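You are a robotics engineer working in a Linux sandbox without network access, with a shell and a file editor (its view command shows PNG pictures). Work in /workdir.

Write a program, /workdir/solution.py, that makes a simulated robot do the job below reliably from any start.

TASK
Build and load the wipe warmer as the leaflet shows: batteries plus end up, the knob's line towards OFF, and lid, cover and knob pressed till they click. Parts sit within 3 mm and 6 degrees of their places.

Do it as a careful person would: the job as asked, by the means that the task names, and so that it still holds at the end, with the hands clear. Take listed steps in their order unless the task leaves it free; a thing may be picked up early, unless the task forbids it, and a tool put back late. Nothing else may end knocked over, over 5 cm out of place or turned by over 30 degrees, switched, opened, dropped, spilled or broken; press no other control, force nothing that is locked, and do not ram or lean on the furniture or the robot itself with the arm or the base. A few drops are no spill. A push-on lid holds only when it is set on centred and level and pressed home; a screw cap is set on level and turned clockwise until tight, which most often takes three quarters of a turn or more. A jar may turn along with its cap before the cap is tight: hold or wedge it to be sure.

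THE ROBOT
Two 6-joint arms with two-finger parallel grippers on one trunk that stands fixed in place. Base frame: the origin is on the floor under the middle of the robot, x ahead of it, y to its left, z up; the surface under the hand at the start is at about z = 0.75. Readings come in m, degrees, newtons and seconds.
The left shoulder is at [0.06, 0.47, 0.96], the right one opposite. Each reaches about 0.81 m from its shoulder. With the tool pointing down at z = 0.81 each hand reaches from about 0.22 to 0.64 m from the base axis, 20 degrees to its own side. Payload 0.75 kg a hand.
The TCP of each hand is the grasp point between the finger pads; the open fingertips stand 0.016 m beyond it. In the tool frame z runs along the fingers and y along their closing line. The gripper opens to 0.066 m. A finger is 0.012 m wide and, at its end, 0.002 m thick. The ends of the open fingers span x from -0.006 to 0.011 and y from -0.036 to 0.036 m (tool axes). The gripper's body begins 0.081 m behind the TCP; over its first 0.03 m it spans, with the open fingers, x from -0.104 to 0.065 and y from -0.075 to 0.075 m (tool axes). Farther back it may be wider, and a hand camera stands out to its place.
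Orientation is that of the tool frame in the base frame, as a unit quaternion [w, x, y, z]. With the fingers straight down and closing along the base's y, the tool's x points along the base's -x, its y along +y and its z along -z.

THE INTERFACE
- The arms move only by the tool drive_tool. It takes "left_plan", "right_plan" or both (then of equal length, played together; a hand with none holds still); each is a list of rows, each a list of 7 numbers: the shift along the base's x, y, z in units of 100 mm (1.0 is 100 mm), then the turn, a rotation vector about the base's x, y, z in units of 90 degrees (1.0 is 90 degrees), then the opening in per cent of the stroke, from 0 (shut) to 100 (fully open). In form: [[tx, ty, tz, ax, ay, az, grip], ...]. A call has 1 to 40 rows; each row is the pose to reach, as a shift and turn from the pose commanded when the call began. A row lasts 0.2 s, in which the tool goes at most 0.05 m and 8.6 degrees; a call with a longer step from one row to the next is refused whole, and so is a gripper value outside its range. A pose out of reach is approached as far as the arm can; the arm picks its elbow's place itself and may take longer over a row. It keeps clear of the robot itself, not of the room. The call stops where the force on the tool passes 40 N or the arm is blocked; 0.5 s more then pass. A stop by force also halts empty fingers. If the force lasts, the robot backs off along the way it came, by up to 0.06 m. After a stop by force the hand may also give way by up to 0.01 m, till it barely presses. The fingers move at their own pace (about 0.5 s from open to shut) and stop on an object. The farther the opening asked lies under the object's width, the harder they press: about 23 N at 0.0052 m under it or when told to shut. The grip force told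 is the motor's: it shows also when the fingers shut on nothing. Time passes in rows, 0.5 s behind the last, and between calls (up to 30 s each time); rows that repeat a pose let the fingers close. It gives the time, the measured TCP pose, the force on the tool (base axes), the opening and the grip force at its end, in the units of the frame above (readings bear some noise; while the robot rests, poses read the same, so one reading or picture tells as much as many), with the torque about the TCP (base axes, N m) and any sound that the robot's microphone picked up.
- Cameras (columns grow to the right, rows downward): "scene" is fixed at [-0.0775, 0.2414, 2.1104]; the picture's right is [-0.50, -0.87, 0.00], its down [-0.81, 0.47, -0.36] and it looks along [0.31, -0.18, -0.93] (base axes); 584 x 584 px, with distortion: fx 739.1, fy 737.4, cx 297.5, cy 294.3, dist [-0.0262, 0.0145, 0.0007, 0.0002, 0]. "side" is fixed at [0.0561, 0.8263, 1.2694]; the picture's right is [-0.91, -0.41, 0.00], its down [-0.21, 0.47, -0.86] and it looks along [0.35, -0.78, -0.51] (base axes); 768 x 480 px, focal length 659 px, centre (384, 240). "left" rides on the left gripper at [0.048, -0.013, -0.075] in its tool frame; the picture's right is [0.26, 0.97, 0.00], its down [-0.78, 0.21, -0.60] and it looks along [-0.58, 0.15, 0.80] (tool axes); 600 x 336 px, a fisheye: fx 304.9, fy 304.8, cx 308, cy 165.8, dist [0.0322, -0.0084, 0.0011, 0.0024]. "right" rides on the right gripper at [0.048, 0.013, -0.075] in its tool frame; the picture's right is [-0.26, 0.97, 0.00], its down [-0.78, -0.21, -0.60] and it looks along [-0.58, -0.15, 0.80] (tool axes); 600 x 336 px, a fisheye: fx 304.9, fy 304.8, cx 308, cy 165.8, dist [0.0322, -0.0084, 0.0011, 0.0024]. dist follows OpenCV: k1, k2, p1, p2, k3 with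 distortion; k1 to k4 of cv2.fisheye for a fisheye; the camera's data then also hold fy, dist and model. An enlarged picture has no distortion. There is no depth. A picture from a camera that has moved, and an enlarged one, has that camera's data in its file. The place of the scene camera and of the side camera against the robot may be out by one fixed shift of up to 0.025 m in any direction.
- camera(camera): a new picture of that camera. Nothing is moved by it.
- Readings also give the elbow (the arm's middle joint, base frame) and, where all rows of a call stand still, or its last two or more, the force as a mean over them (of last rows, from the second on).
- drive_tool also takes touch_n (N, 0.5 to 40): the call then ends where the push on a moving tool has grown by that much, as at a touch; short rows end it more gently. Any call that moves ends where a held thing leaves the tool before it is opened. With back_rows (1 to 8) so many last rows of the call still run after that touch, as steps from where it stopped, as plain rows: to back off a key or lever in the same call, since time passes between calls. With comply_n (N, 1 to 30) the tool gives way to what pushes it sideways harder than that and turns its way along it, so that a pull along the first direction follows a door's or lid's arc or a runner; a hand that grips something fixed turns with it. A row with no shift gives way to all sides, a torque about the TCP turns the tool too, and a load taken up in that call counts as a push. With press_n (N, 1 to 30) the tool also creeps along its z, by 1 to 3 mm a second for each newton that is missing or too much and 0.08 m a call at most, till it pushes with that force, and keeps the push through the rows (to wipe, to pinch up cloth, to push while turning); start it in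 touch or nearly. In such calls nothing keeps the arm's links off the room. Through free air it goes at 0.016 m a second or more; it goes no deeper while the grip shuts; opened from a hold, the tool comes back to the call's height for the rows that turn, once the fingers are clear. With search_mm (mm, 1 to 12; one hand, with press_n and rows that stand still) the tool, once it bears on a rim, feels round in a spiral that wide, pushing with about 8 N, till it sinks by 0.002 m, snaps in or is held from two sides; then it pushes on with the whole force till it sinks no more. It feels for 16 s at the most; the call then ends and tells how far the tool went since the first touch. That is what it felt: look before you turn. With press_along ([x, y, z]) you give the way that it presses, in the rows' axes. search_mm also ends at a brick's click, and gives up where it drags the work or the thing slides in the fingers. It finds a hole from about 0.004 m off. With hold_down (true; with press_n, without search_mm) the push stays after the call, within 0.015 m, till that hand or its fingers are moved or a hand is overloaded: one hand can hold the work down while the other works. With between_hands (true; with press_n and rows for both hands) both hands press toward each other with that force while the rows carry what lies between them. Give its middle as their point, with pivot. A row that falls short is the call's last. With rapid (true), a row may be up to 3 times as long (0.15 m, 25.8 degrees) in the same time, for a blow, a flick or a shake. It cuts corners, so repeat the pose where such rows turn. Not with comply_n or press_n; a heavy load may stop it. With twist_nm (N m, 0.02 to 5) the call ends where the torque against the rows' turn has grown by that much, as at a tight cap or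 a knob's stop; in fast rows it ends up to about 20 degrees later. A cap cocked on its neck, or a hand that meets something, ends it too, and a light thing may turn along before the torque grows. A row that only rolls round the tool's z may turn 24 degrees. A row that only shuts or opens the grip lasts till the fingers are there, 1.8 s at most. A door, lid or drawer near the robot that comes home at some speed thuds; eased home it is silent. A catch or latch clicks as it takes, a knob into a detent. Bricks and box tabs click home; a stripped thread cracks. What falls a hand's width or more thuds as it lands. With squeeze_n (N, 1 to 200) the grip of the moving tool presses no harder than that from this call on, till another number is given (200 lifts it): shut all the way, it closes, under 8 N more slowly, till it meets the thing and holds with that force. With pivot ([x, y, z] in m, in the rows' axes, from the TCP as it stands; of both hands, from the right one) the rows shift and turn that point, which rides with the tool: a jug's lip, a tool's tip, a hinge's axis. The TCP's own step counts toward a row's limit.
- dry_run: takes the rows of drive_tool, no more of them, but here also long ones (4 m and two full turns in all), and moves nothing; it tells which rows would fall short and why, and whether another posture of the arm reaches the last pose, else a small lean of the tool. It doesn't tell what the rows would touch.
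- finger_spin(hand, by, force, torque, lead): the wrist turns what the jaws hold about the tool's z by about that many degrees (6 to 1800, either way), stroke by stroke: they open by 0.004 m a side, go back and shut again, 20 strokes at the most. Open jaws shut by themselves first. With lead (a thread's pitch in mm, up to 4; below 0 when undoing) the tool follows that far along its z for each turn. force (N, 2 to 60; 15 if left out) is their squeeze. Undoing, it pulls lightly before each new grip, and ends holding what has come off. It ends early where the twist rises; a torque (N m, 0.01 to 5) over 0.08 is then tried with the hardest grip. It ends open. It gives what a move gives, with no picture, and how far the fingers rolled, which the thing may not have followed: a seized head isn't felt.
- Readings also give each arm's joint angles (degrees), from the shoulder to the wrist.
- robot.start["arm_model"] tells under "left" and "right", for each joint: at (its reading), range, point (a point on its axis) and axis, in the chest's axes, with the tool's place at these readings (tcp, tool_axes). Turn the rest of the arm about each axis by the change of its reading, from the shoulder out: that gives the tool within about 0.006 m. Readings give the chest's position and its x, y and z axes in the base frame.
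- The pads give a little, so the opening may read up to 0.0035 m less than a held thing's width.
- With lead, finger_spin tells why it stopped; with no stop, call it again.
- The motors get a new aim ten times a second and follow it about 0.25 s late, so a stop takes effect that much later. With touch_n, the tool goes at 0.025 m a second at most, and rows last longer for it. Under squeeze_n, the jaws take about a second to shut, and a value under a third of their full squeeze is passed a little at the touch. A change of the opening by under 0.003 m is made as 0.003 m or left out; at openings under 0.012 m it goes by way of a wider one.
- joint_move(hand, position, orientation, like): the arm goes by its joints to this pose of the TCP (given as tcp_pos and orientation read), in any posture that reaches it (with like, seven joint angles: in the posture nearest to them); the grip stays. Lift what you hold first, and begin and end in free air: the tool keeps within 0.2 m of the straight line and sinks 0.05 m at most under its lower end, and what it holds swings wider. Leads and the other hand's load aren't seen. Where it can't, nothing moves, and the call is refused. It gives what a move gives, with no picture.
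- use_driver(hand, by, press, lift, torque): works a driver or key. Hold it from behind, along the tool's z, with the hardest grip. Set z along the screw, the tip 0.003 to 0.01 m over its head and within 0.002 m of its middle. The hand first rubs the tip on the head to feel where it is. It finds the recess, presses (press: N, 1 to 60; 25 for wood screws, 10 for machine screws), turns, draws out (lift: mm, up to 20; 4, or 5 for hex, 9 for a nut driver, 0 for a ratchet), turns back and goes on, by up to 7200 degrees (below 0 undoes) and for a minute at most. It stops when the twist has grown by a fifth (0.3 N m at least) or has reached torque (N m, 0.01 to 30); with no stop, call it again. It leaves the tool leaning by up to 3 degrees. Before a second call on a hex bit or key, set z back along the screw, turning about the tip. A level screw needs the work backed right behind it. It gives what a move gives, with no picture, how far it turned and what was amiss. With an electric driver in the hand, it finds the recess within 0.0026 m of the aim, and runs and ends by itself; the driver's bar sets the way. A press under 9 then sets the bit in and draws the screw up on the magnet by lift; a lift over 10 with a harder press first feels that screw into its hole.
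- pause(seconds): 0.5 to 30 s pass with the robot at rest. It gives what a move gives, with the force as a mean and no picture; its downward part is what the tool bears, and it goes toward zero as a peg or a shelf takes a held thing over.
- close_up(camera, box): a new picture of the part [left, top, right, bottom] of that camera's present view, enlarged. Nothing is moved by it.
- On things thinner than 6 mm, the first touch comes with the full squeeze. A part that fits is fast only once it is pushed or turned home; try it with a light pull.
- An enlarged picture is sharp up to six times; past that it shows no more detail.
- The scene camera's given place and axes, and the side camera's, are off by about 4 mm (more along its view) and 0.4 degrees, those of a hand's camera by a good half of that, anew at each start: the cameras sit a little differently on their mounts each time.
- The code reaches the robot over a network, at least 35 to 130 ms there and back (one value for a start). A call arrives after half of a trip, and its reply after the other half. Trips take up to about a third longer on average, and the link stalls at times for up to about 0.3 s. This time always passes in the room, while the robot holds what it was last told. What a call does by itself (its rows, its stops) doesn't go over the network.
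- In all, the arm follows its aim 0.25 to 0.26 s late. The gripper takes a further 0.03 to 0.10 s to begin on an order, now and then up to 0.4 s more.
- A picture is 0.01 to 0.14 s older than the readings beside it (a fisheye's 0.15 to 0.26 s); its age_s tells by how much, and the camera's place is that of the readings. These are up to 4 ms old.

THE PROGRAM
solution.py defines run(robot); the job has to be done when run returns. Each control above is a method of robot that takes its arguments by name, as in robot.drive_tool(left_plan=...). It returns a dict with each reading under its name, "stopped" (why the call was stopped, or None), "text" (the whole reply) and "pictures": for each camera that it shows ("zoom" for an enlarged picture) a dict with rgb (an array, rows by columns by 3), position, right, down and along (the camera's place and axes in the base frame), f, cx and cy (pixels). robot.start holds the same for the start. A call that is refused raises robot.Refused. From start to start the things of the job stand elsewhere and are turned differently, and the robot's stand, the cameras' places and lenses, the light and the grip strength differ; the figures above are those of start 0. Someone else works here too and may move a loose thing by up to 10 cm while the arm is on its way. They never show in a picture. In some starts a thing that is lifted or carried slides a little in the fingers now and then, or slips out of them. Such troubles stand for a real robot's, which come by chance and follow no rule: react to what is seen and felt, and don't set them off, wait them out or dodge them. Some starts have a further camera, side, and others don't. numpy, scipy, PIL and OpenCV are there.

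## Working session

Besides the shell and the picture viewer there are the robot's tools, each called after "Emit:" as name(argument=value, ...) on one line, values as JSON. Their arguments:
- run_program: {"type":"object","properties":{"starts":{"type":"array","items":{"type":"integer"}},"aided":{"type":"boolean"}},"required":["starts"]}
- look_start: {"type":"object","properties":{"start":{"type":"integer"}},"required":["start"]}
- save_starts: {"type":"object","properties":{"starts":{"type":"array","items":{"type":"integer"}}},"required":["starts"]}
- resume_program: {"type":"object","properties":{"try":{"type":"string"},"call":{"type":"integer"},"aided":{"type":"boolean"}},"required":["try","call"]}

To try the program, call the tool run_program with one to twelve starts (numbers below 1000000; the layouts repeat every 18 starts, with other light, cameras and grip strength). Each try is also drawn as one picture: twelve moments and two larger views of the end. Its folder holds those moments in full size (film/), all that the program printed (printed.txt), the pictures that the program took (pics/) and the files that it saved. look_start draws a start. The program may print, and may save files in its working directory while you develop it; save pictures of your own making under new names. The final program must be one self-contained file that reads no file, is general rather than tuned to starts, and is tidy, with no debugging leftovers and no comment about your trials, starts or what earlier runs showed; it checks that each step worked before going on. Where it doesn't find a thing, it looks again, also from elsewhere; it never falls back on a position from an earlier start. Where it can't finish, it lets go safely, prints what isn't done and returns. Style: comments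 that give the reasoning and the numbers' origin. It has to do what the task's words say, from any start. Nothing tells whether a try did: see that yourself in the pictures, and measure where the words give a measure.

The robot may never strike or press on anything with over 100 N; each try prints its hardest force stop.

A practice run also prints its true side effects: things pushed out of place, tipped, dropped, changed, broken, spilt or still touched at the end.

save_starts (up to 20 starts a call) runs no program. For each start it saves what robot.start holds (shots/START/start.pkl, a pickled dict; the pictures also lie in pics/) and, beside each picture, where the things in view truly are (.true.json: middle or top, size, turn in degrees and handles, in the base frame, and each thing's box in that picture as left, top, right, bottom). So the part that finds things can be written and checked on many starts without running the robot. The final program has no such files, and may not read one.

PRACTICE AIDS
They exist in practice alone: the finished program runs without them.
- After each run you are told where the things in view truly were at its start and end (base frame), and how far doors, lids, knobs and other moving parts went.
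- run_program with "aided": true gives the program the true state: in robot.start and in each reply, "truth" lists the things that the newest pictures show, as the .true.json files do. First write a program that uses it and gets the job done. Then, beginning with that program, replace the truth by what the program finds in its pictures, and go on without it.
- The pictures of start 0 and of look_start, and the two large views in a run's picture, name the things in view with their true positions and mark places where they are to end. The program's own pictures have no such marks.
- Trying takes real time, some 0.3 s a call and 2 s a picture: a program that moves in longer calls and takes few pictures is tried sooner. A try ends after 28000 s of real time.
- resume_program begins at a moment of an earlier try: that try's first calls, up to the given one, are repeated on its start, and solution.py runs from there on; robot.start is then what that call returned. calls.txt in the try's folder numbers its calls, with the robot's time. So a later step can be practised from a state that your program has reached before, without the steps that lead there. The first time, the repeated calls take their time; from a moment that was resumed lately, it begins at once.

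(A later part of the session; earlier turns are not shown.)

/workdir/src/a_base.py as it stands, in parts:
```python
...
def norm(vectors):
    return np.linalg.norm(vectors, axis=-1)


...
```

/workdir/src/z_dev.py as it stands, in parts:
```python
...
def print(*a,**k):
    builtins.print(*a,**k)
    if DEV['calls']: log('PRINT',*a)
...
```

```bash
cd /workdir && wc -l src/*.py && cat src/p_job.py
```

```text
   113 src/a_base.py
   138 src/b_shape.py
   215 src/c_parts.py
   171 src/d_vision.py
   121 src/e_search.py
    89 src/g_kin.py
    68 src/h_hand.py
   234 src/i_arm.py
   162 src/j_bench.py
   235 src/k_plan.py
    85 src/l_calibrate.py
   328 src/m_transfer.py
   231 src/p_job.py
    88 src/z_dev.py
  2278 total


# ----------------------------------------------------------------------------
# The job.
# ----------------------------------------------------------------------------

ATTEMPTS = 7          # for each step
EASY_COST = 2.5       # for a step that costs no more, sliding the housing is not thought about


class Job:
    def __init__(self, robot):
        self.arms = [Arm(robot, "left"), Arm(robot, "right")]
        self.bench = Bench(robot)
        self.steps = STEPS            # those still to do
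        self.transfer = None          # the latest attempt at the present step

    def park(self, but=None):
        """Take the arms out of the way. A stop of either changes the commanded poses of both."""
        adrift = any(arm.adrift for arm in self.arms)
        for arm in self.arms:
            if arm is not but or adrift:
                arm.park(self.bench.clear)
        for arm in self.arms if adrift else ():
            arm.go_to_rest()

    def let_go(self):
        """Free the hands from whatever they are at, and take them away."""
        for arm in self.arms:
            for _ in range(3):
                try:
                    if arm.opening == 0 and not arm.parked:
                        arm.release(20)
                    arm.park(self.bench.clear)
                    break
                except Trouble as trouble:
                    print(f"While withdrawing the {arm.side} hand: {trouble}")

    def calibrate(self, attempt):
        bench = self.bench
        in_scene = bench.find_large_things(sigma_z=10)
        if not in_scene:
            self.hunt_for_housing()
        before = bench.housing.pose
        calibration = Calibration(bench, self.arms)
        for arm in self.arms:
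            calibration.measure(arm)
            self.park()
        by_hands = bench.housing.pose
        dev(None, 'calibrated', None, calibration.worst, self.arms[0].offsets, self.arms[1].offsets, between(before, by_hands))  #DEV
        # All this holds only if the housing stood still meanwhile.
        if calibration.worst > 8 + 2 * attempt or in_scene and not bench.housing_shows_at(before, 0.7):
            raise Trouble("the views of the housing do not agree")
        error = by_hands[:3, 3] - before[:3, 3] if in_scene else np.zeros(3)
        bench.scene_error += error
        bench.housing.pose, bench.table.pose[2, 3] = by_hands, by_hands[2, 3]
        for thing in bench.leaflets + bench.trays:
            thing.pose = levelled(shift(*error) @ thing.pose, bench.level)

    # -- Finding things ------------------------------------------------------

    def missing(self):
        kinds = [kind for kind, _ in self.steps]
        for part in self.bench.parts:
            kinds.remove(part.kind)
        return kinds

    def hand_views(self, place):
        """Views of a place from three sides, by the nearer hand."""
        bench = self.bench
        target = np.append(place[:2], bench.level + 35)
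        arm = min(self.arms, key=lambda arm: norm(target - arm.chain.shoulder))
        self.park(but=arm)
        arm.opening, views = FULL_OPENING, []
        for sway in (-22, 0, 22):
            pose = viewpoint(arm, target, 220, sway=sway)
            pose = (arm.raised(pose, bench.clear + 20) or [pose])[0]
            if room(pose, FULL_OPENING, bench.obstacles()) > 15:
                arm.travel(pose, bench.clear + 20)
                views.append(arm.look())
        return views

    def hunt_for_housing(self):
        """The scene does not show the housing, so the hands look for it, where it was and then all over."""
        bench, kind = self.bench, self.bench.housing.kind
        places = [bench.table.pose[:3, 3] + (x, y, 0) for y in (0, -200, 200) for x in (-120, 80)]
        for place in [bench.housing.pose[:3, 3]] + places:
            # Each view is judged alone, for before the calibration they do not agree.
            finds = [(kind, fit) for view in self.hand_views(place)
                     for fit in hunt([view], kind, place, 150, ()) if fit.support > 200]
            for found in strongest(finds, [kind], 0.7):
                bench.housing.pose = levelled(found.pose, bench.level)
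                self.park()
                return
        raise Trouble("the housing was not found")

    def likely_places(self, kind):
        """Where a missing part may be: where it was lost, in the housing, on the trays, or anywhere."""
        bench = self.bench
        if self.transfer:
            yield self.transfer.last_place
        yield from (thing.pose[:3, 3] for thing in [bench.housing] + bench.trays)
        self.park()
        fits = []
        for x, y in product((-130, 150), (0, -380, 380)):
            middle = bench.table.pose[:3, 3] + (x, y, 0)
            view = bench.scene(middle, 260)
            for lying in (np.eye(4),) + kind.toppled:
                fits += search(view, kind, middle, (220, 220), bench.obstacles(), 3, lying)
        yield from (thing.pose[:3, 3] for thing in strongest([(kind, fit) for fit in fits], [kind] * 4, 0.4))

    def find_parts(self, distrust):
        """Find the parts on the trays. After a failure those that are due may lie askew, so they are hunted for."""
        bench, kind = self.bench, self.steps[0][0]
        bench.parts = []
        wanted, finds = self.missing(), []
        self.park()
        for tray in bench.trays:
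            finds += bench.find_parts(bench.scene(tray.pose[:3, 3], 230), tray.pose[:3, 3], wanted)
        found = strongest(finds, wanted, 0.72)
        bench.parts = [part for part in found if not (distrust and part.kind is kind)]
        dev(None, 'found', None, [k.name for k in self.missing()], min((f.score for k, f in finds if any(f.pose is p.pose for p in bench.parts)), default=0), len(bench.trays), len(bench.leaflets))  #DEV
        dev(None, 'loose', None, loose(self.steps[0][0]))  #DEV
        if kind in self.missing():
            leads = [part.pose[:3, 3] for part in found if part not in bench.parts]
            bench.parts += [bench.on_ground(part) for part in self.hunt_for(kind, leads)]

    def hunt_for(self, kind, leads):
        """Look at place after place, until the missing parts of this kind show beyond doubt."""
        bench, finds = self.bench, []
        wanted = [kind] * self.missing().count(kind)
        known = bench.parts + [Thing(done, bench.housing.pose @ seat) for done, seat in STEPS[:-len(self.steps)]]
        for place in chain(leads, self.likely_places(kind)):
            views, middle = self.hand_views(place), np.append(place[:2], bench.level)
            mark = len(finds)  #DEV
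            finds += [(kind, fit) for fit in hunt(views, kind, middle, 150, bench.obstacles(bench.table, *bench.trays))
                      if not any(map(Thing(kind, fit.pose).coincides, known))]
            save_case(views, kind, middle, bench, self.steps, finds[mark:])  #DEV
            if len(strongest(finds, wanted, 0.8)) == len(wanted):
                break
        return strongest(finds, wanted, 0.65)

    # -- The steps -----------------------------------------------------------

    def choose(self, whim):
        """The part and the grasp for the next step; the housing is slid first where that pays."""
        bench, kind = self.bench, self.steps[0][0]
        for slides_left in (4, 3, 2, 1, 0):
            bench.housing.pose = levelled(bench.housing.pose, bench.level)
            ahead = choices_ahead(bench, self.arms, self.steps)
            if not ahead or ahead[0].part.kind is not kind:
                raise Trouble(f"no {kind.name} was found")
            # The lid covers the housing's walls, so before it goes on all later steps count.
            costs = [choices.least(bench.housing.pose[None])[0] for choices in (ahead if kind is LID else ahead[:1])]
            plan = slides_left and max(costs) > EASY_COST and plan_slide(bench, self.arms, ahead, whim)
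            if not plan:
                break
            dev(None, '== slide', None, plan[0].arm.side, apply(plan[0].pose, TIP), 180 - tilt_of(plan[0].pose), between(bench.housing.pose, plan[1][-1]))  #DEV
            self.park(but=plan[0].arm)
            slide_housing(bench, *plan)
        grasp = ahead[0].best(bench.housing.pose, whim)
        dev(None, '=====', None, kind.name, grasp.arm.side, grasp.cost, 180 - tilt_of(grasp.pose), grasp.width, yaw_of(turn(z=grasp.twist) @ grasp.pose))  #DEV
        if np.isinf(grasp.cost):
            raise Trouble(f"neither arm can bring the {kind.name} to its place")
        return ahead[0].part, grasp

    def stand_up(self, part, seat):
        for _ in range(4):
            if tilt_of(part.pose) > 45:
                grasp, place = plan_righting(self.bench, self.arms, part)
                dev(None, '== right', None, grasp.arm.side, grasp.cost, 180 - tilt_of(grasp.pose), place[:3, 3], tilt_of(place))  #DEV
                self.transfer = Transfer(self.bench, part, grasp, seat)
                self.park(but=grasp.arm)
                if self.transfer.approach():
                    self.transfer.shift_to(place)

    def step(self, attempt):
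        bench, (kind, seat) = self.bench, self.steps[0]
        # A fallen part may cover many of the housing's edges; where it was a moment ago, fewer will do.
        if attempt and not (bench.find_large_things(sigma_z=1.5) or bench.housing_shows_at(bench.housing.pose, 0.45)):
            self.hunt_for_housing()
        if attempt or kind in self.missing():
            self.find_parts(distrust=attempt > 0)
        lodged = self.transfer and self.transfer.lodged()
        if not lodged:
            for part in bench.parts:
                if part.kind is kind and kind.toppled:
                    self.stand_up(part, seat)
            for _ in range(3):
                self.transfer = Transfer(bench, *self.choose(max(0, attempt - 1)), seat)
                self.park(but=self.transfer.arm)
                if self.transfer.approach():
                    break
            self.transfer.bring()
        if lodged or self.transfer.arm.adrift:
            self.park(but=self.transfer.arm)
            self.transfer.come_back()
        self.transfer.finish()
        bench.parts = [part for part in bench.parts if part is not self.transfer.part]
        bench.housing.kind.shape.add(kind.shape, seat[:3, 3], 1.0 if kind.clicks else 0.4)
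        self.steps, self.transfer = self.steps[1:], None

    def persist(self, title, action):
        """Try until the action works; after a failure the hands withdraw and everything is looked at anew."""
        for attempt in range(ATTEMPTS):
            try:
                action(attempt)
                return True
            except Exception as trouble:      # a refused call or a degenerate fit must not leave a hand stuck either
                if not isinstance(trouble, Trouble): print(__import__('traceback').format_exc())  #DEV
                print(f"{title}, attempt {attempt + 1}: {trouble}")
                self.let_go()
        return False

    def do(self):
        for arm in self.arms:
            arm.go_to_rest()
        going = self.persist("Calibration", self.calibrate)
        while going and self.steps:
            going = self.persist(self.steps[0][0].name.capitalize(), self.step)
        self.let_go()
        if self.steps:
            print("Not done, these are not in:", ", ".join(kind.name for kind, _ in self.steps))
        else:
            print("The wipe warmer is built and loaded.")


def run(robot):
    robot = Spy(robot)  #DEV
    Job(robot).do()
    finale(robot)  #DEV
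```

```bash
cd /workdir && cat src/c_parts.py
```

```text
# ----------------------------------------------------------------------------
# The kit. Its sizes were measured in close pictures, to about 0.3 mm.
# ----------------------------------------------------------------------------

CAVITY_X = -38.0     # middle of the housing's cavity; the control block lies towards +x
CONTROL_X = 75.0
WELL_X = 35.1        # the tub's two wells lie this far either side of its middle
RIM_Z = 64.0
SHAFT_Y = -35.8
TRAY_FLOOR = 4.0


def housing_shape():
    shape = Shape((226, 116, 76))
    cavity, bay, shaft = (CAVITY_X, 0), (CONTROL_X, 20), (CONTROL_X, SHAFT_Y)
    shape.ring(150, 116, 9, RIM_Z, cavity, keep=lambda x, y: x < 35)
    shape.ring(76, 116, 0, RIM_Z, (CONTROL_X, 0), keep=lambda x, y: x > 38)
    shape.ring(133, 99, 0, 62.8, cavity, inner=True)
    shape.ring(136.2, 102.2, 0, RIM_Z, cavity, up=0, weight=0.5)
    shape.ring(226, 116, 8, 0, up=-1, bevel=0.5, weight=0.3)
    shape.corners(150, 116, 9, 5, 63, cavity, weight=0.6)
    shape.ring(36, 66.6, 3, 70, bay, bevel=0.7, weight=0.7)
    shape.ring(29.7, 60.8, 0, 70, bay, bevel=0.7, inner=True, weight=0.7)
    shape.ring(36, 66.6, 3, RIM_Z, bay, up=-1, weight=0.5)
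    for y in (5, 35):
        shape.ring(27, 27, 13.5, RIM_Z, (CONTROL_X, y), inner=True)
    shape.ring(8, 8, 4, 76, shaft, bevel=0.8)
    shape.corners(8, 8, 4, 65, 75, shaft)
    shape.walls(150, 116, 9, 8.3, 0, 62.7, cavity)
    shape.walls(150, 116, 9, 6.7, 0, RIM_Z, cavity)
    shape.block(226, 116, 9, 0, 8)
    shape.block(76, 116, 0, 0, RIM_Z, (CONTROL_X, 0))
    shape.walls(35.8, 66.4, 3, 2.8, 60, 70, bay)
    shape.block(7.6, 7.6, 3.8, 60, 76, shaft)
    shape.paint("white", RIM_Z, [(x, y) for x in (45, 105) for y in (-52, 0, 52)])
    return shape


def heater_shape():
    shape = Shape((131, 97, 26))
    shape.ring(131, 97, 4, 4, bevel=0.6)
    shape.ring(5, 60, 0, 26, bevel=1)
    shape.ring(5, 60, 0, 4, up=-1, weight=0.3)
    shape.corners(5, 60, 1, 4, 25)
    shape.block(131, 97, 4, 0, 4)
    shape.block(4.9, 59.9, 1, 0, 26)
    shape.paint("metal", 4, [(x, y) for x in (-50, -25, 25, 50) for y in (-35, 0, 35)])
    return shape


def tub_shape():
    shape = Shape((131, 97, 44))
    for well in ((-WELL_X, 0), (WELL_X, 0)):
        shape.ring(60.8, 97, 3, 44, well, keep=lambda x, y: abs(x) > 6)
        shape.ring(55, 91.3, 1, 42.8, well, inner=True)
        shape.ring(57.4, 93.7, 1, 44, well, up=0, weight=0.5)
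        shape.ring(60.8, 97, 3, 0, well, bevel=0.5, up=-1, weight=0.5)
        shape.corners(60.8, 97, 3, 1, 43, well)
        shape.walls(60.8, 97, 3, 2.8, 0, 42.7, well)
        shape.block(60.8, 97, 3, 0, 3, well)
    shape.block(12, 94, 0, 30, 44)
    shape.paint("purple", 44, [(x, y) for x in (-35, 0, 35) for y in (-30, 0, 30)])
    return shape


def stack_shape():
    shape = Shape((53, 89, 30))
    shape.ring(53, 89, 4, 30)
    shape.ring(53, 89, 4, 0, up=-1, weight=0.5)
    shape.corners(53, 89, 4, 1, 29)
    shape.block(52.9, 88.9, 4, 0, 30)
    # A press plate has the same outline; half of the spots lie where that has its hole.
    shape.paint("white", 30, [(k * x, k * y) for k in (1, 3.5) for x in (-4, 4) for y in (-10, 0, 10)])
    return shape


def plate_shape():
    shape = Shape((53, 89, 15), step=2)
    shape.ring(53, 89, 0, 3, bevel=0.3)
    shape.ring(22, 44, 5, 15, bevel=0.7)
    shape.ring(16, 38, 2.5, 15, bevel=0.7, inner=True)
    shape.ring(22, 44, 5, 3, up=-1, weight=0.3)
    shape.block(53, 89, 0, 0, 3)
    shape.walls(21.9, 43.9, 5, 2.9, 0, 15)
    shape.paint("metal", 3, [(x, y) for x in (-19, 19) for y in (-36, -12, 12, 36)])
    return shape


def lid_shape():
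    shape = Shape((146, 112, 32))
    shape.ring(146, 112, 8, 10, bevel=0.7)
    shape.ring(146, 112, 8, 6, bevel=0.7, up=-1)
    for x in (-35, 35):
        shape.ring(22, 48, 10, 11.5, (x, 0), up=0)
    shape.ring(12, 60, 2, 32, bevel=2, weight=0.5)
    shape.block(146, 112, 8, 6, 10)
    shape.block(11.9, 59.9, 2, 10, 32)
    shape.paint("purple", 10, [(x, y) for x in (-60, -16, 16, 60) for y in (-44, 0, 44)])
    return shape


def battery_shape():
    shape = Shape((26, 26, 50), step=1.5)
    shape.ring(26, 26, 13, 47.4, bevel=0.4)
    shape.ring(26, 26, 13, 33.8, up=0)        # the green band marks the plus end
    shape.ring(26, 26, 13, 0, up=-1, bevel=0.4)
    shape.ring(7, 7, 3.5, 50, bevel=0.5)
    shape.corners(26, 26, 13, 1, 47)
    shape.block(25.8, 25.8, 12.9, 0, 47.4)
    shape.paint("green", 42, outline(16, 16, 8, 6)[0])
    return shape


def cover_shape():
    shape = Shape((43, 74, 20), step=2)
    shape.ring(43, 74, 3, 20, bevel=1)
    shape.ring(43, 74, 3, 0, up=-1, bevel=0.3, weight=0.5)
    shape.corners(43, 74, 3, 1, 19)
    shape.block(42.9, 73.9, 3, 0, 20)
    shape.paint("purple", 20, [(x, y) for x in (-14, 0, 14) for y in (-28, -10, 10, 28)])
    return shape


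def knob_shape():
    shape = Shape((28, 28, 18), step=1.2)
    shape.ring(26.1, 26.1, 13.05, 17.2)
    shape.ring(28.6, 28.6, 14.3, 0, up=-1, weight=0.5)
    shape.corners(27.1, 27.1, 13.55, 2, 15, weight=0.5)
    shape.pointer = Shape(shape.size, step=0.5)
    for x in (-1.5, 1.5):                     # the white line points along the knob's -y
        shape.line((x, -1.7, 17.3), (x, -13.2, 17.3), weight=2)
        shape.pointer.line((x, -3, 17.3), (x, -12, 17.3), weight=8)
    shape.line((-1.2, -1.7, 17.3), (1.2, -1.7, 17.3), weight=2)
    shape.block(25.9, 25.9, 12.95, 0, 17.2)
    shape.paint("dark", 17.2, [(-8, -3), (8, -3), (-6, 6), (6, 6), (0, 4), (0, 9)])
    return shape


def tray_shape():
    shape = Shape((270, 300, 14), step=5)
    shape.ring(270, 300, 14, 13)
    shape.walls(269.9, 299.9, 14, 6, 0, 13)
    shape.block(268, 298, 14, 0, TRAY_FLOOR - 2)
    shape.paint("tray", 13, outline(262, 292, 14, 40)[0])
    return shape


def leaflet_shape():
    """A page that leans back by 30 degrees, towards +y; the origin is on its lower edge."""
    shape = Shape((420, 306, 265), step=8)
    corners = [(-210, 0, 1), (210, 0, 1), (210, 153, 265), (-210, 153, 265)]
    for k in range(4):
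        shape.line(corners[k - 1], corners[k])
    for y in np.arange(5, 150, 10.0):
        shape.block(420, 10, 0, 0, (y - 5) * 265 / 153 + 0.5, (0, y))
    shape.paint("white", 7, [(x, 4) for x in range(-200, 201, 40)])
    return shape


def table_shape():
    shape = Shape((3000, 3000, 0))
    shape.block(3000, 3000, 0, -30, -2)       # a little low, so that it hides no foot edge
    return shape


@dataclass(eq=False)
class Kind:
    name: str
    shape: Shape
    symmetry: float = 360.0    # it looks the same after this turn
    grips: tuple = ()          # (direction in its own frame, width) along which the fingers may close
    tips: float = 0.0          # height of the fingertips over its foot
    mouth: float = 0.0         # height of its foot over its seat where it meets its hole
    neck: float = 0.0          # how far under that the hole is narrowest
    drop: float = 0.0          # height of its foot over its seat where the fingers have to let go
    clicks: bool = False
    toppled: tuple = ()        # how else it may lie after a fall, and still be picked up


def round_grips(width):
    return tuple((direction, width) for direction in range(0, 180, 30))


TABLE = Kind("table", table_shape())
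HOUSING = Kind("housing", housing_shape())
TRAY = Kind("tray", tray_shape(), 180)
LEAFLET = Kind("leaflet", leaflet_shape())
HEATER = Kind("heater plate", heater_shape(), 180, ((0, 5),), tips=9, mouth=56)
TUB = Kind("twin tub", tub_shape(), 180, ((0, 15.2),), tips=27, mouth=52)
# No finger fits beside a stack or a battery in its well, so these slide the last bit.
STACK = Kind("wipe stack", stack_shape(), 180, ((0, 53),), tips=18.5, mouth=40, drop=32)
PLATE = Kind("press plate", plate_shape(), 180, ((0, 22), (90, 44)), tips=5.5, mouth=10)
LID = Kind("lid", lid_shape(), 180, ((0, 12),), tips=15, mouth=6, clicks=True)
BATTERY = Kind("battery", battery_shape(), 30, round_grips(26), tips=33, mouth=42, neck=6, drop=13,
               toppled=(shift(y=25, z=13) @ turn(x=90),))
COVER = Kind("battery cover", cover_shape(), 180, ((0, 43),), tips=7, mouth=6, clicks=True)
KNOB = Kind("knob", knob_shape(), 360, round_grips(27), tips=6, mouth=12, clicks=True)

# The leaflet's steps in their order, each with its seat in the housing. OFF is
# printed on the housing's -y side, so the knob sits with the housing's own yaw.
STEPS = (
    (HEATER, shift(CAVITY_X, 0, 8)),
    (TUB, shift(CAVITY_X, 0, 12)),
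    (STACK, shift(CAVITY_X - WELL_X, 0, 15.5)),
    (STACK, shift(CAVITY_X + WELL_X, 0, 15.5)),
    (PLATE, shift(CAVITY_X - WELL_X, 0, 45.5)),
    (PLATE, shift(CAVITY_X + WELL_X, 0, 45.5)),
    (LID, shift(CAVITY_X, 0, 58)),
    (BATTERY, shift(CONTROL_X, 5, 28)),
    (BATTERY, shift(CONTROL_X, 35, 28)),
    (COVER, shift(CONTROL_X, 20, RIM_Z)),
    (KNOB, shift(CONTROL_X, SHAFT_Y, RIM_Z)),
)
```

```bash
cd /workdir && cat src/m_transfer.py; ls runs/052_start236; cat runs/052_start236/printed.txt
```

```text
# ----------------------------------------------------------------------------
# One part's way from where it lies to its seat.
# ----------------------------------------------------------------------------

CLICK_PUSHES = (10, 16, 22, 27, 32, 36)  # N; a catch takes 2 to 25, and the robot stops at 40
SEATING_PUSHES = (6, 12, 20)             # N, for parts that only rub on their hole's walls
LEAST_BITE = 3.0                         # held by less than this, a part swings freely
DEEP = 20.0                              # so far inside its hole a part can't miss its seat


class Prod:
    """Shut fingertips that feel for a part and press on it. Heights count from where its top belongs."""

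    def __init__(self, arm, top):
        self.arm, self.top, self.upright = arm, top, arm.tool
        # The lower corner of the tips, if the tool leans.
        self.corner = TIP - (np.clip(5 * self.upright[2, 0], -1, 1) * TIP_WIDTH / 2, 0, 0)

    def at(self, height, aside=0.0):
        return shift(*apply(self.top, (0, aside, height)) - apply(self.upright, self.corner)) @ self.upright

    def height(self):
        return apply(inv(self.top) @ self.arm.tool, self.corner)[2]

    def gets_down(self, height, aside=0.0, pushes=()):
        self.arm.go(self.at(height - 2.5, aside), pace=5, free=False)
        dev(None, 'tamp' if height == 0 else 'feel', None, self.height(), height, aside, self.arm.force)  #DEV
        return self.arm.press(pushes, lambda: self.height() < height + 2.5)


class Transfer:
    def __init__(self, bench, part, grasp, seat):
        self.bench, self.part, self.grasp = bench, part, grasp
        self.arm, self.kind = grasp.arm, part.kind
        self.seat = seat @ turn(z=grasp.twist)
        self.origin = part.pose
        self.last_place = part.pose[:3, 3]
        self.held = inv(grasp.pose)       # the part in the tool frame
        self.cant = CANTED[0]
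        self.arm.heard = ""

    def above(self, height):
        """The tool so far up from its grasp, in a direction that passes the gripped faces of a tilted part too."""
        closing = self.part.pose[:3, :3] @ unit(self.grasp.pose[:3, 1] * (1, 1, 0))
        return shift(*height * unit(UP - closing[2] * closing)) @ self.part.pose @ self.grasp.pose @ self.cant

    def approach(self):
        """Look at the part from just above; tell whether it lies as the grasp was planned for."""
        arm, part = self.arm, self.part
        arm.opening = FULL_OPENING
        arm.travel(self.above(60), self.bench.clear)
        self.bench.see_part(arm.look(), part, (4, 4, 2, 2, 2, 3) if part.astray else (6, 6, 2, 0.7, 0.7, 3))
        self.cant = CANTED[picking_strain(arm, part.pose @ self.grasp.pose).argmin()]
        dev(None, 'cant', None, tilt_of(self.cant), norm(arm.chain.wrist(self.above(0))))  #DEV
        change, self.origin = between(self.origin, part.pose), part.pose
        return norm(change[:3]) < 15 and norm(change[3:]) < 12

    def take(self):
        arm, kind = self.arm, self.kind
        goal = self.above(0)
        arm.straddle(self.above(kind.shape.size[2] - kind.tips + 12), goal, self.grasp.width)
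        self.bench.see_part(arm.look(), self.part, (2, 2, 2, 0.7, 0.7, 3))
        held = self.cant @ inv(arm.tool) @ self.part.pose
        miss = apply(held, kind.tips * UP) - apply(self.held, kind.tips * UP)
        if norm(miss) > 6:
            raise Trouble(f"the {kind.name} is not between the fingers")
        if norm(miss) > 2.5:
            arm.settle(self.above(0), TIP, 1.2, tries=2)
            held = self.cant @ inv(arm.tool) @ self.part.pose
        self.held = shift(y=-apply(held, kind.tips * UP)[1]) @ held      # the fingers centre and square it
        arm.seize(self.grasp.width)
        arm.go(shift(z=60) @ goal, pace=15)
        if not arm.holds(self.grasp.width):
            raise Trouble(f"the {kind.name} has slipped")

    def see_held(self, view, sigma, reaches):
        """Find the part in the fingers. It can slide and swing between them, so if need be look wider."""
        tool, shape = self.arm.tool, self.kind.shape
        guess, tips = tool @ self.held, tool @ shift(*TIP)
        best = fit_edges([view], shape, guess, spread(sigma, tips, guess), reaches=reaches)
        # Mostly it slides straight down. Edges behind it can feign a swing, so that has to fit clearly better.
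        swing = 1 if self.kind is KNOB else 10      # the knob is held at its middle; only its glossy side feigns one
        for slip, gain in (((1, 0.6, 5, 0.7, 1, 1.5), 0.2), ((5, 0.6, 5, 1, swing, 4), 0.38)):
            if best.score < 0.9:
                far = best_fit([view], shape, guess, spread(slip, tips, guess), (), 16, (12, 6, 3))
                dev(None, 'far', None, best.score, far.score, between(self.held, inv(tool) @ far.pose))  #DEV
                best = far if far.score - best.score > gain * min(1 - best.score, 0.25) else best
        dev(view, 'held', [(self.kind.shape, best.pose)], best.score, best.support, between(self.held, inv(tool) @ best.pose), self.arm.width)  #DEV
        if best.score < 0.6 or not self.arm.holds(self.grasp.width):
            raise Trouble(f"the {self.kind.name} is not in the fingers as it should be")
        self.part.pose = by_pointer(view, shape, best.pose)
        self.held = inv(tool) @ self.part.pose

    def over(self, height, aside=(0, 0)):
        """The tool's pose that holds the part so high over its seat."""
        return self.bench.housing.pose @ self.seat @ shift(*aside, height) @ inv(self.held)

    def height(self):
        """How high the part's foot is over the seat."""
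        return (inv(self.bench.housing.pose @ self.seat) @ self.arm.tool @ self.held)[2, 3]

    def see_both(self, doubt):
        """One picture shows both part and housing, so the arm's errors drop out."""
        view, yaw = self.arm.look(), 80 / self.kind.shape.size.max()
        self.see_held(view, doubt * np.array([0.6, 0.3, 0.6, 0.5, 0.8, yaw]), (int(5 * doubt), 5, 3))
        self.bench.see_housing(view, apply(self.seat, self.kind.mouth * UP),
                               doubt * np.array([1.2, 1.2, 1, 0.3, 0.3, 0.4]))

    def aim(self, gap, doubt):
        """Look, and bring the part to a gap over its hole."""
        arm, mouth = self.arm, self.kind.mouth
        self.see_both(doubt)
        dev(None, 'aim', None, self.kind.shape.size[2] - apply(inv(self.held), TIP)[2], norm(arm.chain.wrist(self.over(mouth + 4))), float(room(self.over(self.kind.drop), arm.width, self.bench.obstacles(self.part))), between(inv(self.grasp.pose), self.held))  #DEV
        if (self.kind.shape.size[2] - apply(inv(self.held), TIP)[2] < LEAST_BITE
                or norm(arm.chain.wrist(self.over(mouth + 4))) > FREE_STRETCH
                or room(self.over(self.kind.drop), arm.width, self.bench.obstacles(self.part)) <= -0.5):
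            raise Trouble(f"the {self.kind.name} can't be set in as it is held")
        arm.go(self.over(mouth + gap), pace=6)

    def enter(self):
        """Get the part's foot into its hole.

        The play is about 1 mm, as large as the joints' stick and slip. So the
        part is set down lightly, and if it stays on the rim it is lifted and
        set down again, each time a little farther out along a spiral.
        """
        arm, mouth, neck = self.arm, self.kind.mouth, self.kind.mouth - self.kind.neck
        maybe_drop(self)  #DEV
        arm.travel(self.over(mouth + 24), self.bench.clear + self.kind.tips)
        self.aim(9, 2.5)
        for hop in range(9):
            if hop % 3 == 0:
                self.aim(5, 1.0)
            aside = 0.7 * np.sqrt(max(0, hop - 1)) * np.array([np.cos(2.4 * hop), np.sin(2.4 * hop)])
            arm.settle(self.over(mouth + 4, aside), self.held[:3, 3], 1.0)
            arm.go(self.over(neck - 6, aside), pace=2.5, free=False)
            dev(None, 'hop', None, hop, (inv(self.bench.housing.pose @ self.seat) @ arm.tool @ self.held)[:3, 3] - neck * UP, arm.force, truth(self.kind))  #DEV
            if self.height() < neck - 2.7:
                return
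            arm.go(self.over(mouth + 6), pace=4)
        raise Trouble(f"the {self.kind.name} stays on the rim of its place")

    def lower(self):
        arm, kind = self.arm, self.kind
        # The arm pushes with 1.2 N for each mm that it is held back, so a stage is 15 mm at most.
        start = self.height()
        for goal in np.linspace(start, kind.drop, int(abs(start - kind.drop) / 15) + 2)[1:]:
            arm.go(self.over(goal or -3), pace=5, free=False)
            dev(None, 'down', None, self.height(), arm.force, truth(kind))  #DEV
            # An open catch keeps a part 2 mm up. One that seems to stick near the bottom of a
            # deep hole may just have slid in the fingers; it is let go and felt for afterwards.
            limit = max(goal + (4.5 if kind.clicks else 3), min(kind.drop + 14, kind.mouth - DEEP))
            if not arm.press((6, 12), lambda: self.height() < limit):
                raise Trouble(f"the {kind.name} sticks {self.height():.0f} mm over its seat")
        for push in CLICK_PUSHES if kind.clicks else ():
            if not arm.clicked() and (push == CLICK_PUSHES[0] or kind.shape.pointer):
                self.trim()
            # Fingers that have slid down to the part's foot would only press on the housing.
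            slid_down = apply(inv(self.bench.housing.pose @ self.seat) @ arm.tool, TIP)[2] < 2
            if slid_down or arm.press([push], arm.clicked) or arm.adrift:
                break
            if WEAK and push > 12: arm.adrift = WEAK > 1; break  #DEV
        arm.release(kind.shape.size[2] - kind.tips + 12)

    def trim(self):
        """A click is for good, so look once more before it; the fluted knob can roll in the fingers at any push."""
        for degrees in (2, 2.5, 3, 4):
            self.see_both(1.0)
            miss = between(self.bench.housing.pose @ self.seat, self.part.pose)
            dev(None, 'trim', None, miss, truth(self.kind))  #DEV
            if norm(miss[:2]) > 4:
                break
            if norm(miss[3:] * (0.7, 0.7, 1.4 if self.kind.shape.pointer else 1)) < degrees or self.arm.clicked():
                return
            self.arm.go(self.over(1.5), self.over(-1), pace=3, free=False)
        raise Trouble(f"the {self.kind.name} does not stand true in its place")

    def press_home(self):
        """Shut fingertips press on the part's top, until it clicks or is felt to be down."""
        arm, kind = self.arm, self.kind
        prod = Prod(arm, self.bench.housing.pose @ self.seat @ shift(z=kind.shape.size[2]))
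        arm.grip(0)
        arm.go(prod.at(kind.drop + 6), pace=5, free=False)
        # A part that slid down by itself may be wedged aslant, and a hard push on its middle
        # would make that worse. So the way down is felt in stages of 8 mm, or 10 N.
        if not all(map(prod.gets_down, np.arange(kind.drop - 8, 0, -8))):
            self.unwedge(prod)
        if kind.clicks:
            prod.gets_down(0)
            home = arm.press(CLICK_PUSHES, arm.clicked)
        else:
            home = prod.gets_down(0, pushes=SEATING_PUSHES)
        arm.go(prod.at(kind.drop + 15), pace=12)
        if not home:
            raise Trouble(f"the {kind.name} does not go home")

    def unwedge(self, prod):
        """Press both ends of a stuck part level with its middle. By an end that won't go, it is taken out again."""
        arm, size, middle = self.arm, self.kind.shape.size, prod.height()
        clear = middle + 22       # a stack with one end on its well's floor is 15 mm higher where it is felt
        for end in (-0.32 * size[1], 0.32 * size[1]):
            arm.go(prod.at(clear), prod.at(clear, end), pace=8)
            level = prod.gets_down(middle - 2, end, SEATING_PUSHES[:2])
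            rise = prod.height() - middle
            arm.go(prod.at(clear, end), prod.at(clear), pace=8)
            over_rim = RIM_Z + 2.5 - self.seat[2, 3] - size[2]
            if not level and middle + rise > over_rim + 2 * LEAST_BITE:
                arm.grip(FULL_OPENING)
                arm.straddle(prod.at(clear, 0.8 * end), prod.at(over_rim, 0.8 * end), self.grasp.width)
                arm.seize(self.grasp.width)
                slant = turn(x=np.arctan(rise / end) / RAD)
                self.held = inv(arm.tool) @ prod.top @ shift(z=middle) @ slant @ shift(z=-size[2])
                self.put_back()
                raise Trouble(f"the {self.kind.name} was wedged, and has been taken out again")

    def inspect(self):
        """Look whether the part sits in its place now that the hand is off it; if in doubt, from higher up."""
        arm, bench = self.arm, self.bench
        for rise in (10, 45, 80):
            arm.go(*arm.raised(arm.tool, bench.clear + rise) or [arm.tool])
            arm.grip(FULL_OPENING)
            view = arm.look()
            self.part.pose = bench.housing.pose @ self.seat
            bench.see_housing(view, apply(self.seat, self.kind.shape.middle), (2, 2, 2, 0.5, 0.5, 1))
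            if bench.sits(view, self.part, self.seat):
                return
        raise Trouble(f"the {self.kind.name} does not sit in its place")

    def put_back(self):
        """Lay a part that is still in the fingers down where it came from."""
        arm = self.arm
        if arm.opening == 0 and arm.width > 1.5 and not arm.clicked():
            tool = self.origin @ self.grasp.pose
            tool = shift(*(self.origin - tool @ self.held)[:2, 3]) @ tool
            edges = self.kind.shape.edges[:, :3]
            sunk = apply(self.origin, edges)[:, 2].min() - apply(tool @ self.held, edges)[:, 2].min()
            arm.go(*arm.raised(arm.tool, self.bench.clear) or [arm.tool], pace=8, free=False)
            arm.travel(shift(z=sunk + 25) @ tool, self.bench.clear + self.kind.tips + sunk)
            arm.go(shift(z=sunk - 1.5) @ tool, pace=5, free=False)
            arm.release(40)

    def shift_to(self, place):
        """Set the part down somewhere else."""
        self.take()
        self.see_held(self.arm.look(), (1.5, 0.8, 1.5, 1.2, 2, 2), (12, 5, 3))
        self.origin, self.grasp = place, replace(self.grasp, pose=inv(self.held))
        self.put_back()
        self.part.pose = place

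    def bring(self):
        try:
            self.take()
            self.enter()
            self.lower()
        except Trouble:
            self.last_place = self.arm.tool[:3, 3]
            self.put_back()
            raise

    def lodged(self):
        """After a failure and a new survey: whether the part is in its hole, beyond its usual grasp."""
        middle = self.kind.shape.middle
        for part in self.bench.parts:
            place = apply(inv(self.bench.housing.pose @ self.seat) @ part.pose, middle) - middle
            if part.kind is self.kind and norm(place[:2]) < 6 and place[2] < max(10, self.kind.drop + 3.5):
                self.part = part
                if self.kind.drop:
                    return True
        return self.kind.clicks and self.arm.clicked()

    def come_back(self):
        self.arm.opening, self.held = FULL_OPENING, inv(self.grasp.pose)
        self.arm.travel(self.over(self.kind.mouth + 30), self.bench.clear)
        self.bench.see_housing(self.arm.look(), self.seat[:3, 3], (3, 3, 2, 0.5, 0.5, 1))

    def finish(self):
        if self.kind.mouth > DEEP or self.kind.clicks and not self.arm.clicked():
            if self.kind.shape.pointer:
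                self.inspect()            # it may have turned as it was let go
            self.press_home()
        self.inspect()


def slide_housing(bench, grasp, path):
    """Drag the housing along the path. The hand leads the gripped spot; twisting it trims the housing's yaw."""
    arm, housing = grasp.arm, bench.housing
    spot = apply(grasp.pose, TIP)
    arm.opening = FULL_OPENING
    arm.travel(shift(z=60) @ housing.pose @ grasp.pose, bench.clear)
    bench.see_housing(arm.look(), spot, (3, 3, 2, 0.5, 0.5, 1))
    arm.straddle(shift(z=26) @ housing.pose @ grasp.pose, housing.pose @ grasp.pose, grasp.width)
    bench.see_housing(arm.look(), spot, (1, 1, 1, 0.3, 0.3, 0.5))
    arm.settle(housing.pose @ grasp.pose, TIP, 1.5, tries=2)
    arm.seize(grasp.width)
    grip, lag = inv(levelled(housing.pose, bench.level)) @ arm.tool, 0.0

    def leading(angle):
        return shift(*spot) @ turn(z=angle) @ shift(*-spot) @ grip

    def haul(goal):
        last = arm.tool
        arm.haul(goal @ leading(np.clip(lag, -SLIDE_LAG, SLIDE_LAG)))
        view = arm.look()
        # The spot has gone with the fingers; the yaw lies between the old one and the goal's.
        pivot = shift(*apply(housing.pose, spot))
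        halfway = pivot @ turn(z=between(housing.pose, goal)[5] / 2) @ inv(pivot) @ housing.pose
        housing.pose = shift(*apply(arm.tool, TIP) - apply(last, TIP)) @ halfway
        bench.see_housing(view, spot, (1.5, 1.5, 1.5, 0.5, 0.5, 3))
        return yaw_of(inv(housing.pose) @ arm.tool @ inv(grip))

    def distance(goal):
        return norm((apply(goal, spot) - apply(housing.pose, spot))[:2])

    goals = [levelled(goal, bench.level) for goal in path]
    pulls = 0
    while pulls < 7:
        while len(goals) > 1 and distance(goals[0]) < 20:
            goals, pulls = goals[1:], 0
        if distance(goals[0]) < 8 or abs(between(housing.pose, goals[0])[5]) > 25:
            break
        lag, pulls = haul(goals[0]), pulls + 1
        dev(None, 'haul', None, len(goals), housing.pose[:2, 3], yaw_of(housing.pose), between(housing.pose, goals[0])[[0, 1, 5]], lag, arm.width, arm.force, arm.chain.solve(arm.command) - arm.joints)  #DEV
    arm.go(levelled(housing.pose, bench.level) @ grip, pace=8, free=False)
    arm.release(60)
    arm.grip(FULL_OPENING)
    bench.see_housing(arm.look(), spot, (3, 3, 2, 1, 1, 3))
calls.txt
film
film.png
pics
printed.txt
solution.py
The wipe warmer is built and loaded.
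```

```bash
cd /workdir && cat > tmp/rel.py <<'E'
import numpy as np
def R(a): a=np.radians(a); return np.array([[np.cos(a),-np.sin(a)],[np.sin(a),np.cos(a)]])
rng=np.random.default_rng(0)
for name,H,a,t,parts in [('225',(385,-19),7,(348,-23),[('plate',(314,-26)),('plate',(384,-17))]),
  ('236',(441,26),173,(480,20),[('stack',(446,23)),('stack',(514,14)),('plate',(513,14)),('plate',(446,25))])]:
    tl=R(-a)@(np.array(t)-H); print(name,'tub in housing',(tl-(-38,0)).round(1))
    for k,p in parts:
        l=R(-a)@(np.array(p)-H); s=np.sign(l[0]+38)
        d=l-(-38+s*35.1,0); dt=l-tl-(s*35.1,0)
        N=[np.linalg.norm(R(-a-rng.uniform(-.5,.5))@(np.array(p)+rng.uniform(-.5,.5,2)-H-rng.uniform(-.5,.5,2))-(-38+s*35.1,0)) for _ in range(4000)]
        print('  ',k,'vs housing',d.round(1),'%.1f (rounding allows %.1f..%.1f)'%(np.linalg.norm(d),min(N),max(N)),' vs tub',dt.round(1),'%.1f'%np.linalg.norm(dt))
E
python3 tmp/rel.py; cat src/z_dev.py; cat build.sh; ls shots | head; cat shots/0/pics/*scene*.true.json 2>/dev/null | head -80
```

```text
225 tub in housing [0.8 0.5]
   plate vs housing [1.8 1.7] 2.5 (rounding allows 1.1..4.1)  vs tub [1.  1.2] 1.5
   plate vs housing [2.2 2.1] 3.0 (rounding allows 1.8..4.3)  vs tub [1.4 1.6] 2.1
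236 tub in housing [-1.4  1.2]
   stack vs housing [-2.4  2.4] 3.4 (rounding allows 2.3..4.7)  vs tub [-1.   1.2] 1.5
   stack vs housing [-0.8  3. ] 3.1 (rounding allows 1.5..4.7)  vs tub [0.6 1.8] 1.9
   plate vs housing [0.2 3.1] 3.1 (rounding allows 1.7..4.7)  vs tub [1.6 1.9] 2.5
   plate vs housing [-2.2  0.4] 2.2 (rounding allows 1.2..3.3)  vs tub [-0.7 -0.8] 1.1


import pickle, time, builtins
np.set_printoptions(precision=1, suppress=True, linewidth=250, legacy='1.25') if np.__version__>='2' else np.set_printoptions(precision=1, suppress=True, linewidth=250)
NM={'warmer housing':HOUSING,'heater plate':HEATER,'twin tub':TUB,'wipe stack':STACK,'press plate':PLATE,'warmer lid':LID,'battery':BATTERY,'battery cover':COVER,'heat knob':KNOB,'parts tray':TRAY,'wipe warmer leaflet':LEAFLET}
DEV={'n':0,'t':0,'truth':{},'calls':0,'pics':0,'t0':time.time()}
def log(*a): builtins.print(*a,file=open('log.txt','a'))
def print(*a,**k):
    builtins.print(*a,**k)
    if DEV['calls']: log('PRINT',*a)
def tpose(t): return flat(t['centre'][0]*1e3,t['centre'][1]*1e3,t['foot_top_z'][0]*1e3,t['yaw'])@shift(y=-96*('leaflet' in t['name']))
class Spy:
    def __init__(s,r): s.r=r; s.start=r.start; s.Refused=r.Refused
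    def __getattr__(s,name):
        def call(**kw):
            if name=='drive_tool' and 'open' in DEV:
                k,o=DEV.pop('open')
                for row in list(kw.values())[0][k:]: row[6]=float(min(100,o))
            r=getattr(s.r,name)(**kw); DEV['calls']+=1; DEV['t']=r.get('t',DEV['t']); DEV['pics']+=name in('close_up','camera')
            if r.get('truth'): DEV['truth']=r['truth']
            extra=[x for x in r['text'].split('\n') if x and not x.startswith(('left_','right_','left joints','right joints','chest','t:','head pan','stops so far'))]
            if extra and name not in('close_up','camera'): log('   !!',DEV['calls'],extra)
            return r
        return call
def truth(kind):
    T=DEV['truth']; H=[t for t in T if t['name']=='warmer housing']; P=[t for t in T if NM.get(t['name']) is kind]
    if not H or not P: return ''
    if kind is HOUSING: return 'T%s %s %s'%(H[0]['centre'],H[0]['yaw'],H[0]['tilt'])
    out=[np.r_[(inv(tpose(H[0]))@tpose(t))[:3,3],wrap(t['yaw']-H[0]['yaw']),t['tilt']] for t in P]
    return 'T'+' '.join(str(o) for o in out if norm(o[:2])<130)
def dev(view,tag,items,*info):
    name=''
    if view is not None:
        DEV['n']+=1; name='v%03d'%DEV['n']
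        im=view.rgb[...,::-1].copy(); im[view.free==0,0]=90
        for s,p in items:
            for q in Edges(view,s,p).pixel: cv2.circle(im,tuple((q*16).astype(int)),10,(0,0,255),-1,cv2.LINE_AA,4)
        cv2.putText(im,name+tag,(5,20),0,.6,(0,255,255),2); cv2.imwrite(f'{name}_{tag}.jpg',im)
        pickle.dump((name,tag,DEV['calls'],view.pose,cv2.imencode('.png',view.free)[1],[p for s,p in items]),open('views.pkl','ab'))
    log(' '.join(' '.join(['c%d'%DEV['calls'],'%.0fs'%DEV['t'],name,tag]+[('%.2f'%v if isinstance(v,(float,np.floating)) else str(v)) for v in info]).split()))
def finale(robot):
    robot.close_up(camera='scene',box=[146,146,438,438]); log('real',time.time()-DEV['t0'],'felt',np.sort(np.abs(DEV['felt']))[-6:],np.median(np.abs(DEV['felt'])).round(2))
DROP=0.0
import os
RNG=np.random.default_rng(int(''.join(c for c in os.path.basename(os.getcwd()) if c.isdigit()) or 0)); DROPPED=set()
def maybe_drop(tr):
    key=tuple(tr.seat[:3,3])
    if key in DROPPED: return
    DROPPED.add(key)
    if RNG.random()<DROP: DEV['drop']=True
_send=Arm.send
def send(arm,aims):
    if not DEV.pop('drop',0): return _send(arm,aims)
    k=int(RNG.integers(0,min(37,len(aims)-1))); DEV['open']=(k,(arm.width+7)/.66)
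    _send(arm,aims[:k+3]); arm.grip(0); log('DROPPED at row',k,'of',len(aims))
    raise Trouble('injected drop')
Arm.send=send
def loose(kind):
    return [(np.array(t['centre'])*1e3,t['yaw'],t['tilt']) for t in DEV['truth'] if NM.get(t['name']) is kind]
def save_case(views,kind,middle,bench,steps,finds):
    top=sorted(finds,key=lambda f:-f[1].score)[:3]; names=[]
    for i,view in enumerate(views):
        dev(view,'hunt',[(k.shape,f.pose) for k,f in top[:1]],*([middle[:2],[(round(f.score,2),round(f.support),apply(f.pose,k.shape.middle),round(tilt_of(f.pose))) for k,f in top]] if i==0 else [])); names.append('v%03d'%DEV['n'])
    pickle.dump(dict(names=names,kind=kind.name,middle=middle,left=len(steps),housing=bench.housing.pose,table=bench.table.pose,
        things=[(t.kind.name,t.pose) for t in bench.leaflets+bench.trays+bench.parts],truth=DEV['truth']),open('cases.pkl','ab'))
TOPPLE=0
if TOPPLE:
    STEPS=STEPS[7:]
    def maybe_drop(tr):
        key=tuple(tr.seat[:3,3])
        if key in DROPPED: return
        DROPPED.add(key); arm=tr.arm
        if tr.kind is BATTERY:
            a=RNG.random()*6.28; arm.go(moved(arm.tool,np.array([0,0,-10,32*np.cos(a),32*np.sin(a),0])))
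        arm.grip(66); raise Trouble('injected drop')
SKIP=0
if SKIP:
    _init=Job.__init__
    def init(job,robot):
        robot.start=dict(robot.start); robot.start.update(robot.pause(seconds=0.5))
        robot.start['pictures']={c:robot.camera(camera=c)['pictures'][c] for c in ('scene','left','right')}
        _init(job,robot)
        for kind,seat in STEPS[:SKIP]: job.bench.housing.kind.shape.add(kind.shape,seat[:3,3],0.4)
        job.steps=STEPS[SKIP:]; job.park()
    Job.__init__=init
    _step=Job.step
    Job.step=lambda job,attempt:_step(job,attempt+1)
WEAK=0
#!/bin/bash
# build.sh [final]
cd /workdir
if [ "$1" = final ]; then cat src/[a-y]_*.py | grep -v '#DEV' > solution.py; else cat src/[a-z]_*.py > solution.py; fi
python3 -c "import solution" 
0
1
10
11
12
13
14
15
16
17
{"time_s": 0.0, "things": [{"name": "warmer housing", "centre": [0.378, 0.006, 0.788], "size": [0.226, 0.116, 0.076], "yaw": 6.0, "tilt": 0, "foot_top_z": [0.75, 0.826], "box": [230, 223, 332, 355]}, {"name": "heater plate", "centre": [0.353, 0.368, 0.767], "size": [0.131, 0.097, 0.026], "yaw": -93.0, "tilt": 0, "foot_top_z": [0.754, 0.78], "box": [70, 365, 154, 427]}, {"name": "twin tub", "centre": [0.473, 0.359, 0.776], "size": [0.131, 0.097, 0.044], "yaw": 89.0, "tilt": 0, "foot_top_z": [0.754, 0.798], "box": [40, 298, 130, 378]}, {"name": "wipe stack", "centre": [0.345, 0.236, 0.769], "size": [0.053, 0.089, 0.03], "yaw": -93.0, "tilt": 0, "foot_top_z": [0.754, 0.784], "box": [161, 337, 199, 393]}, {"name": "press plate", "centre": [0.288, -0.33, 0.761], "size": [0.053, 0.089, 0.015], "yaw": -98.0, "tilt": 0, "foot_top_z": [0.754, 0.769], "box": [422, 229, 465, 276]}, {"name": "wipe stack", "centre": [0.485, 0.228, 0.769], "size": [0.053, 0.089, 0.03], "yaw": -93.0, "tilt": 0, "foot_top_z":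 [0.754, 0.784], "box": [125, 275, 159, 324]}, {"name": "press plate", "centre": [0.426, -0.35, 0.761], "size": [0.053, 0.089, 0.015], "yaw": -98.0, "tilt": 0, "foot_top_z": [0.754, 0.769], "box": [395, 180, 434, 218]}, {"name": "battery", "centre": [0.281, -0.139, 0.779], "size": [0.026, 0.026, 0.05], "yaw": -98.0, "tilt": 0, "foot_top_z": [0.754, 0.804], "box": [357, 285, 373, 307]}, {"name": "battery", "centre": [0.345, -0.148, 0.779], "size": [0.026, 0.026, 0.05], "yaw": -98.0, "tilt": 0, "foot_top_z": [0.754, 0.804], "box": [344, 256, 360, 278]}, {"name": "warmer lid", "centre": [0.448, -0.216, 0.77], "size": [0.146, 0.112, 0.032], "yaw": -98.0, "tilt": 0, "foot_top_z": [0.754, 0.786], "box": [310, 185, 396, 249]}, {"name": "battery cover", "centre": [0.301, -0.204, 0.764], "size": [0.043, 0.074, 0.02], "yaw": -98.0, "tilt": 0, "foot_top_z": [0.754, 0.774], "box": [369, 253, 405, 296]}, {"name": "heat knob", "centre": [0.292, -0.267, 0.763], "size": [0.028, 0.028, 0.018], "yaw": -98.0, "tilt": 0, "foot_top_z": [0.754, 0.772], "box": [408, 256, 424, 272]}, {"name": "parts tray", "centre": [0.42, 0.314, 0.757], "size": [0.27, 0.3, 0.014], "yaw": -93.0, "tilt": 0, "foot_top_z": [0.75, 0.764], "box": [29, 260, 218, 436]}, {"name": "parts tray", "centre": [0.37, -0.253, 0.757], "size": [0.27, 0.3, 0.014], "yaw": -98.0, "tilt": 0, "foot_top_z": [0.75, 0.764], "box": [301, 164, 481, 325]}, {"name": "wipe warmer leaflet", "centre": [0.658, -0.01, 0.883], "size": [0.42, 0.193, 0.265], "yaw": -94.0, "tilt": 0, "foot_top_z": [0.75, 1.015], "box": [75, 43, 326, 262]}]}
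```

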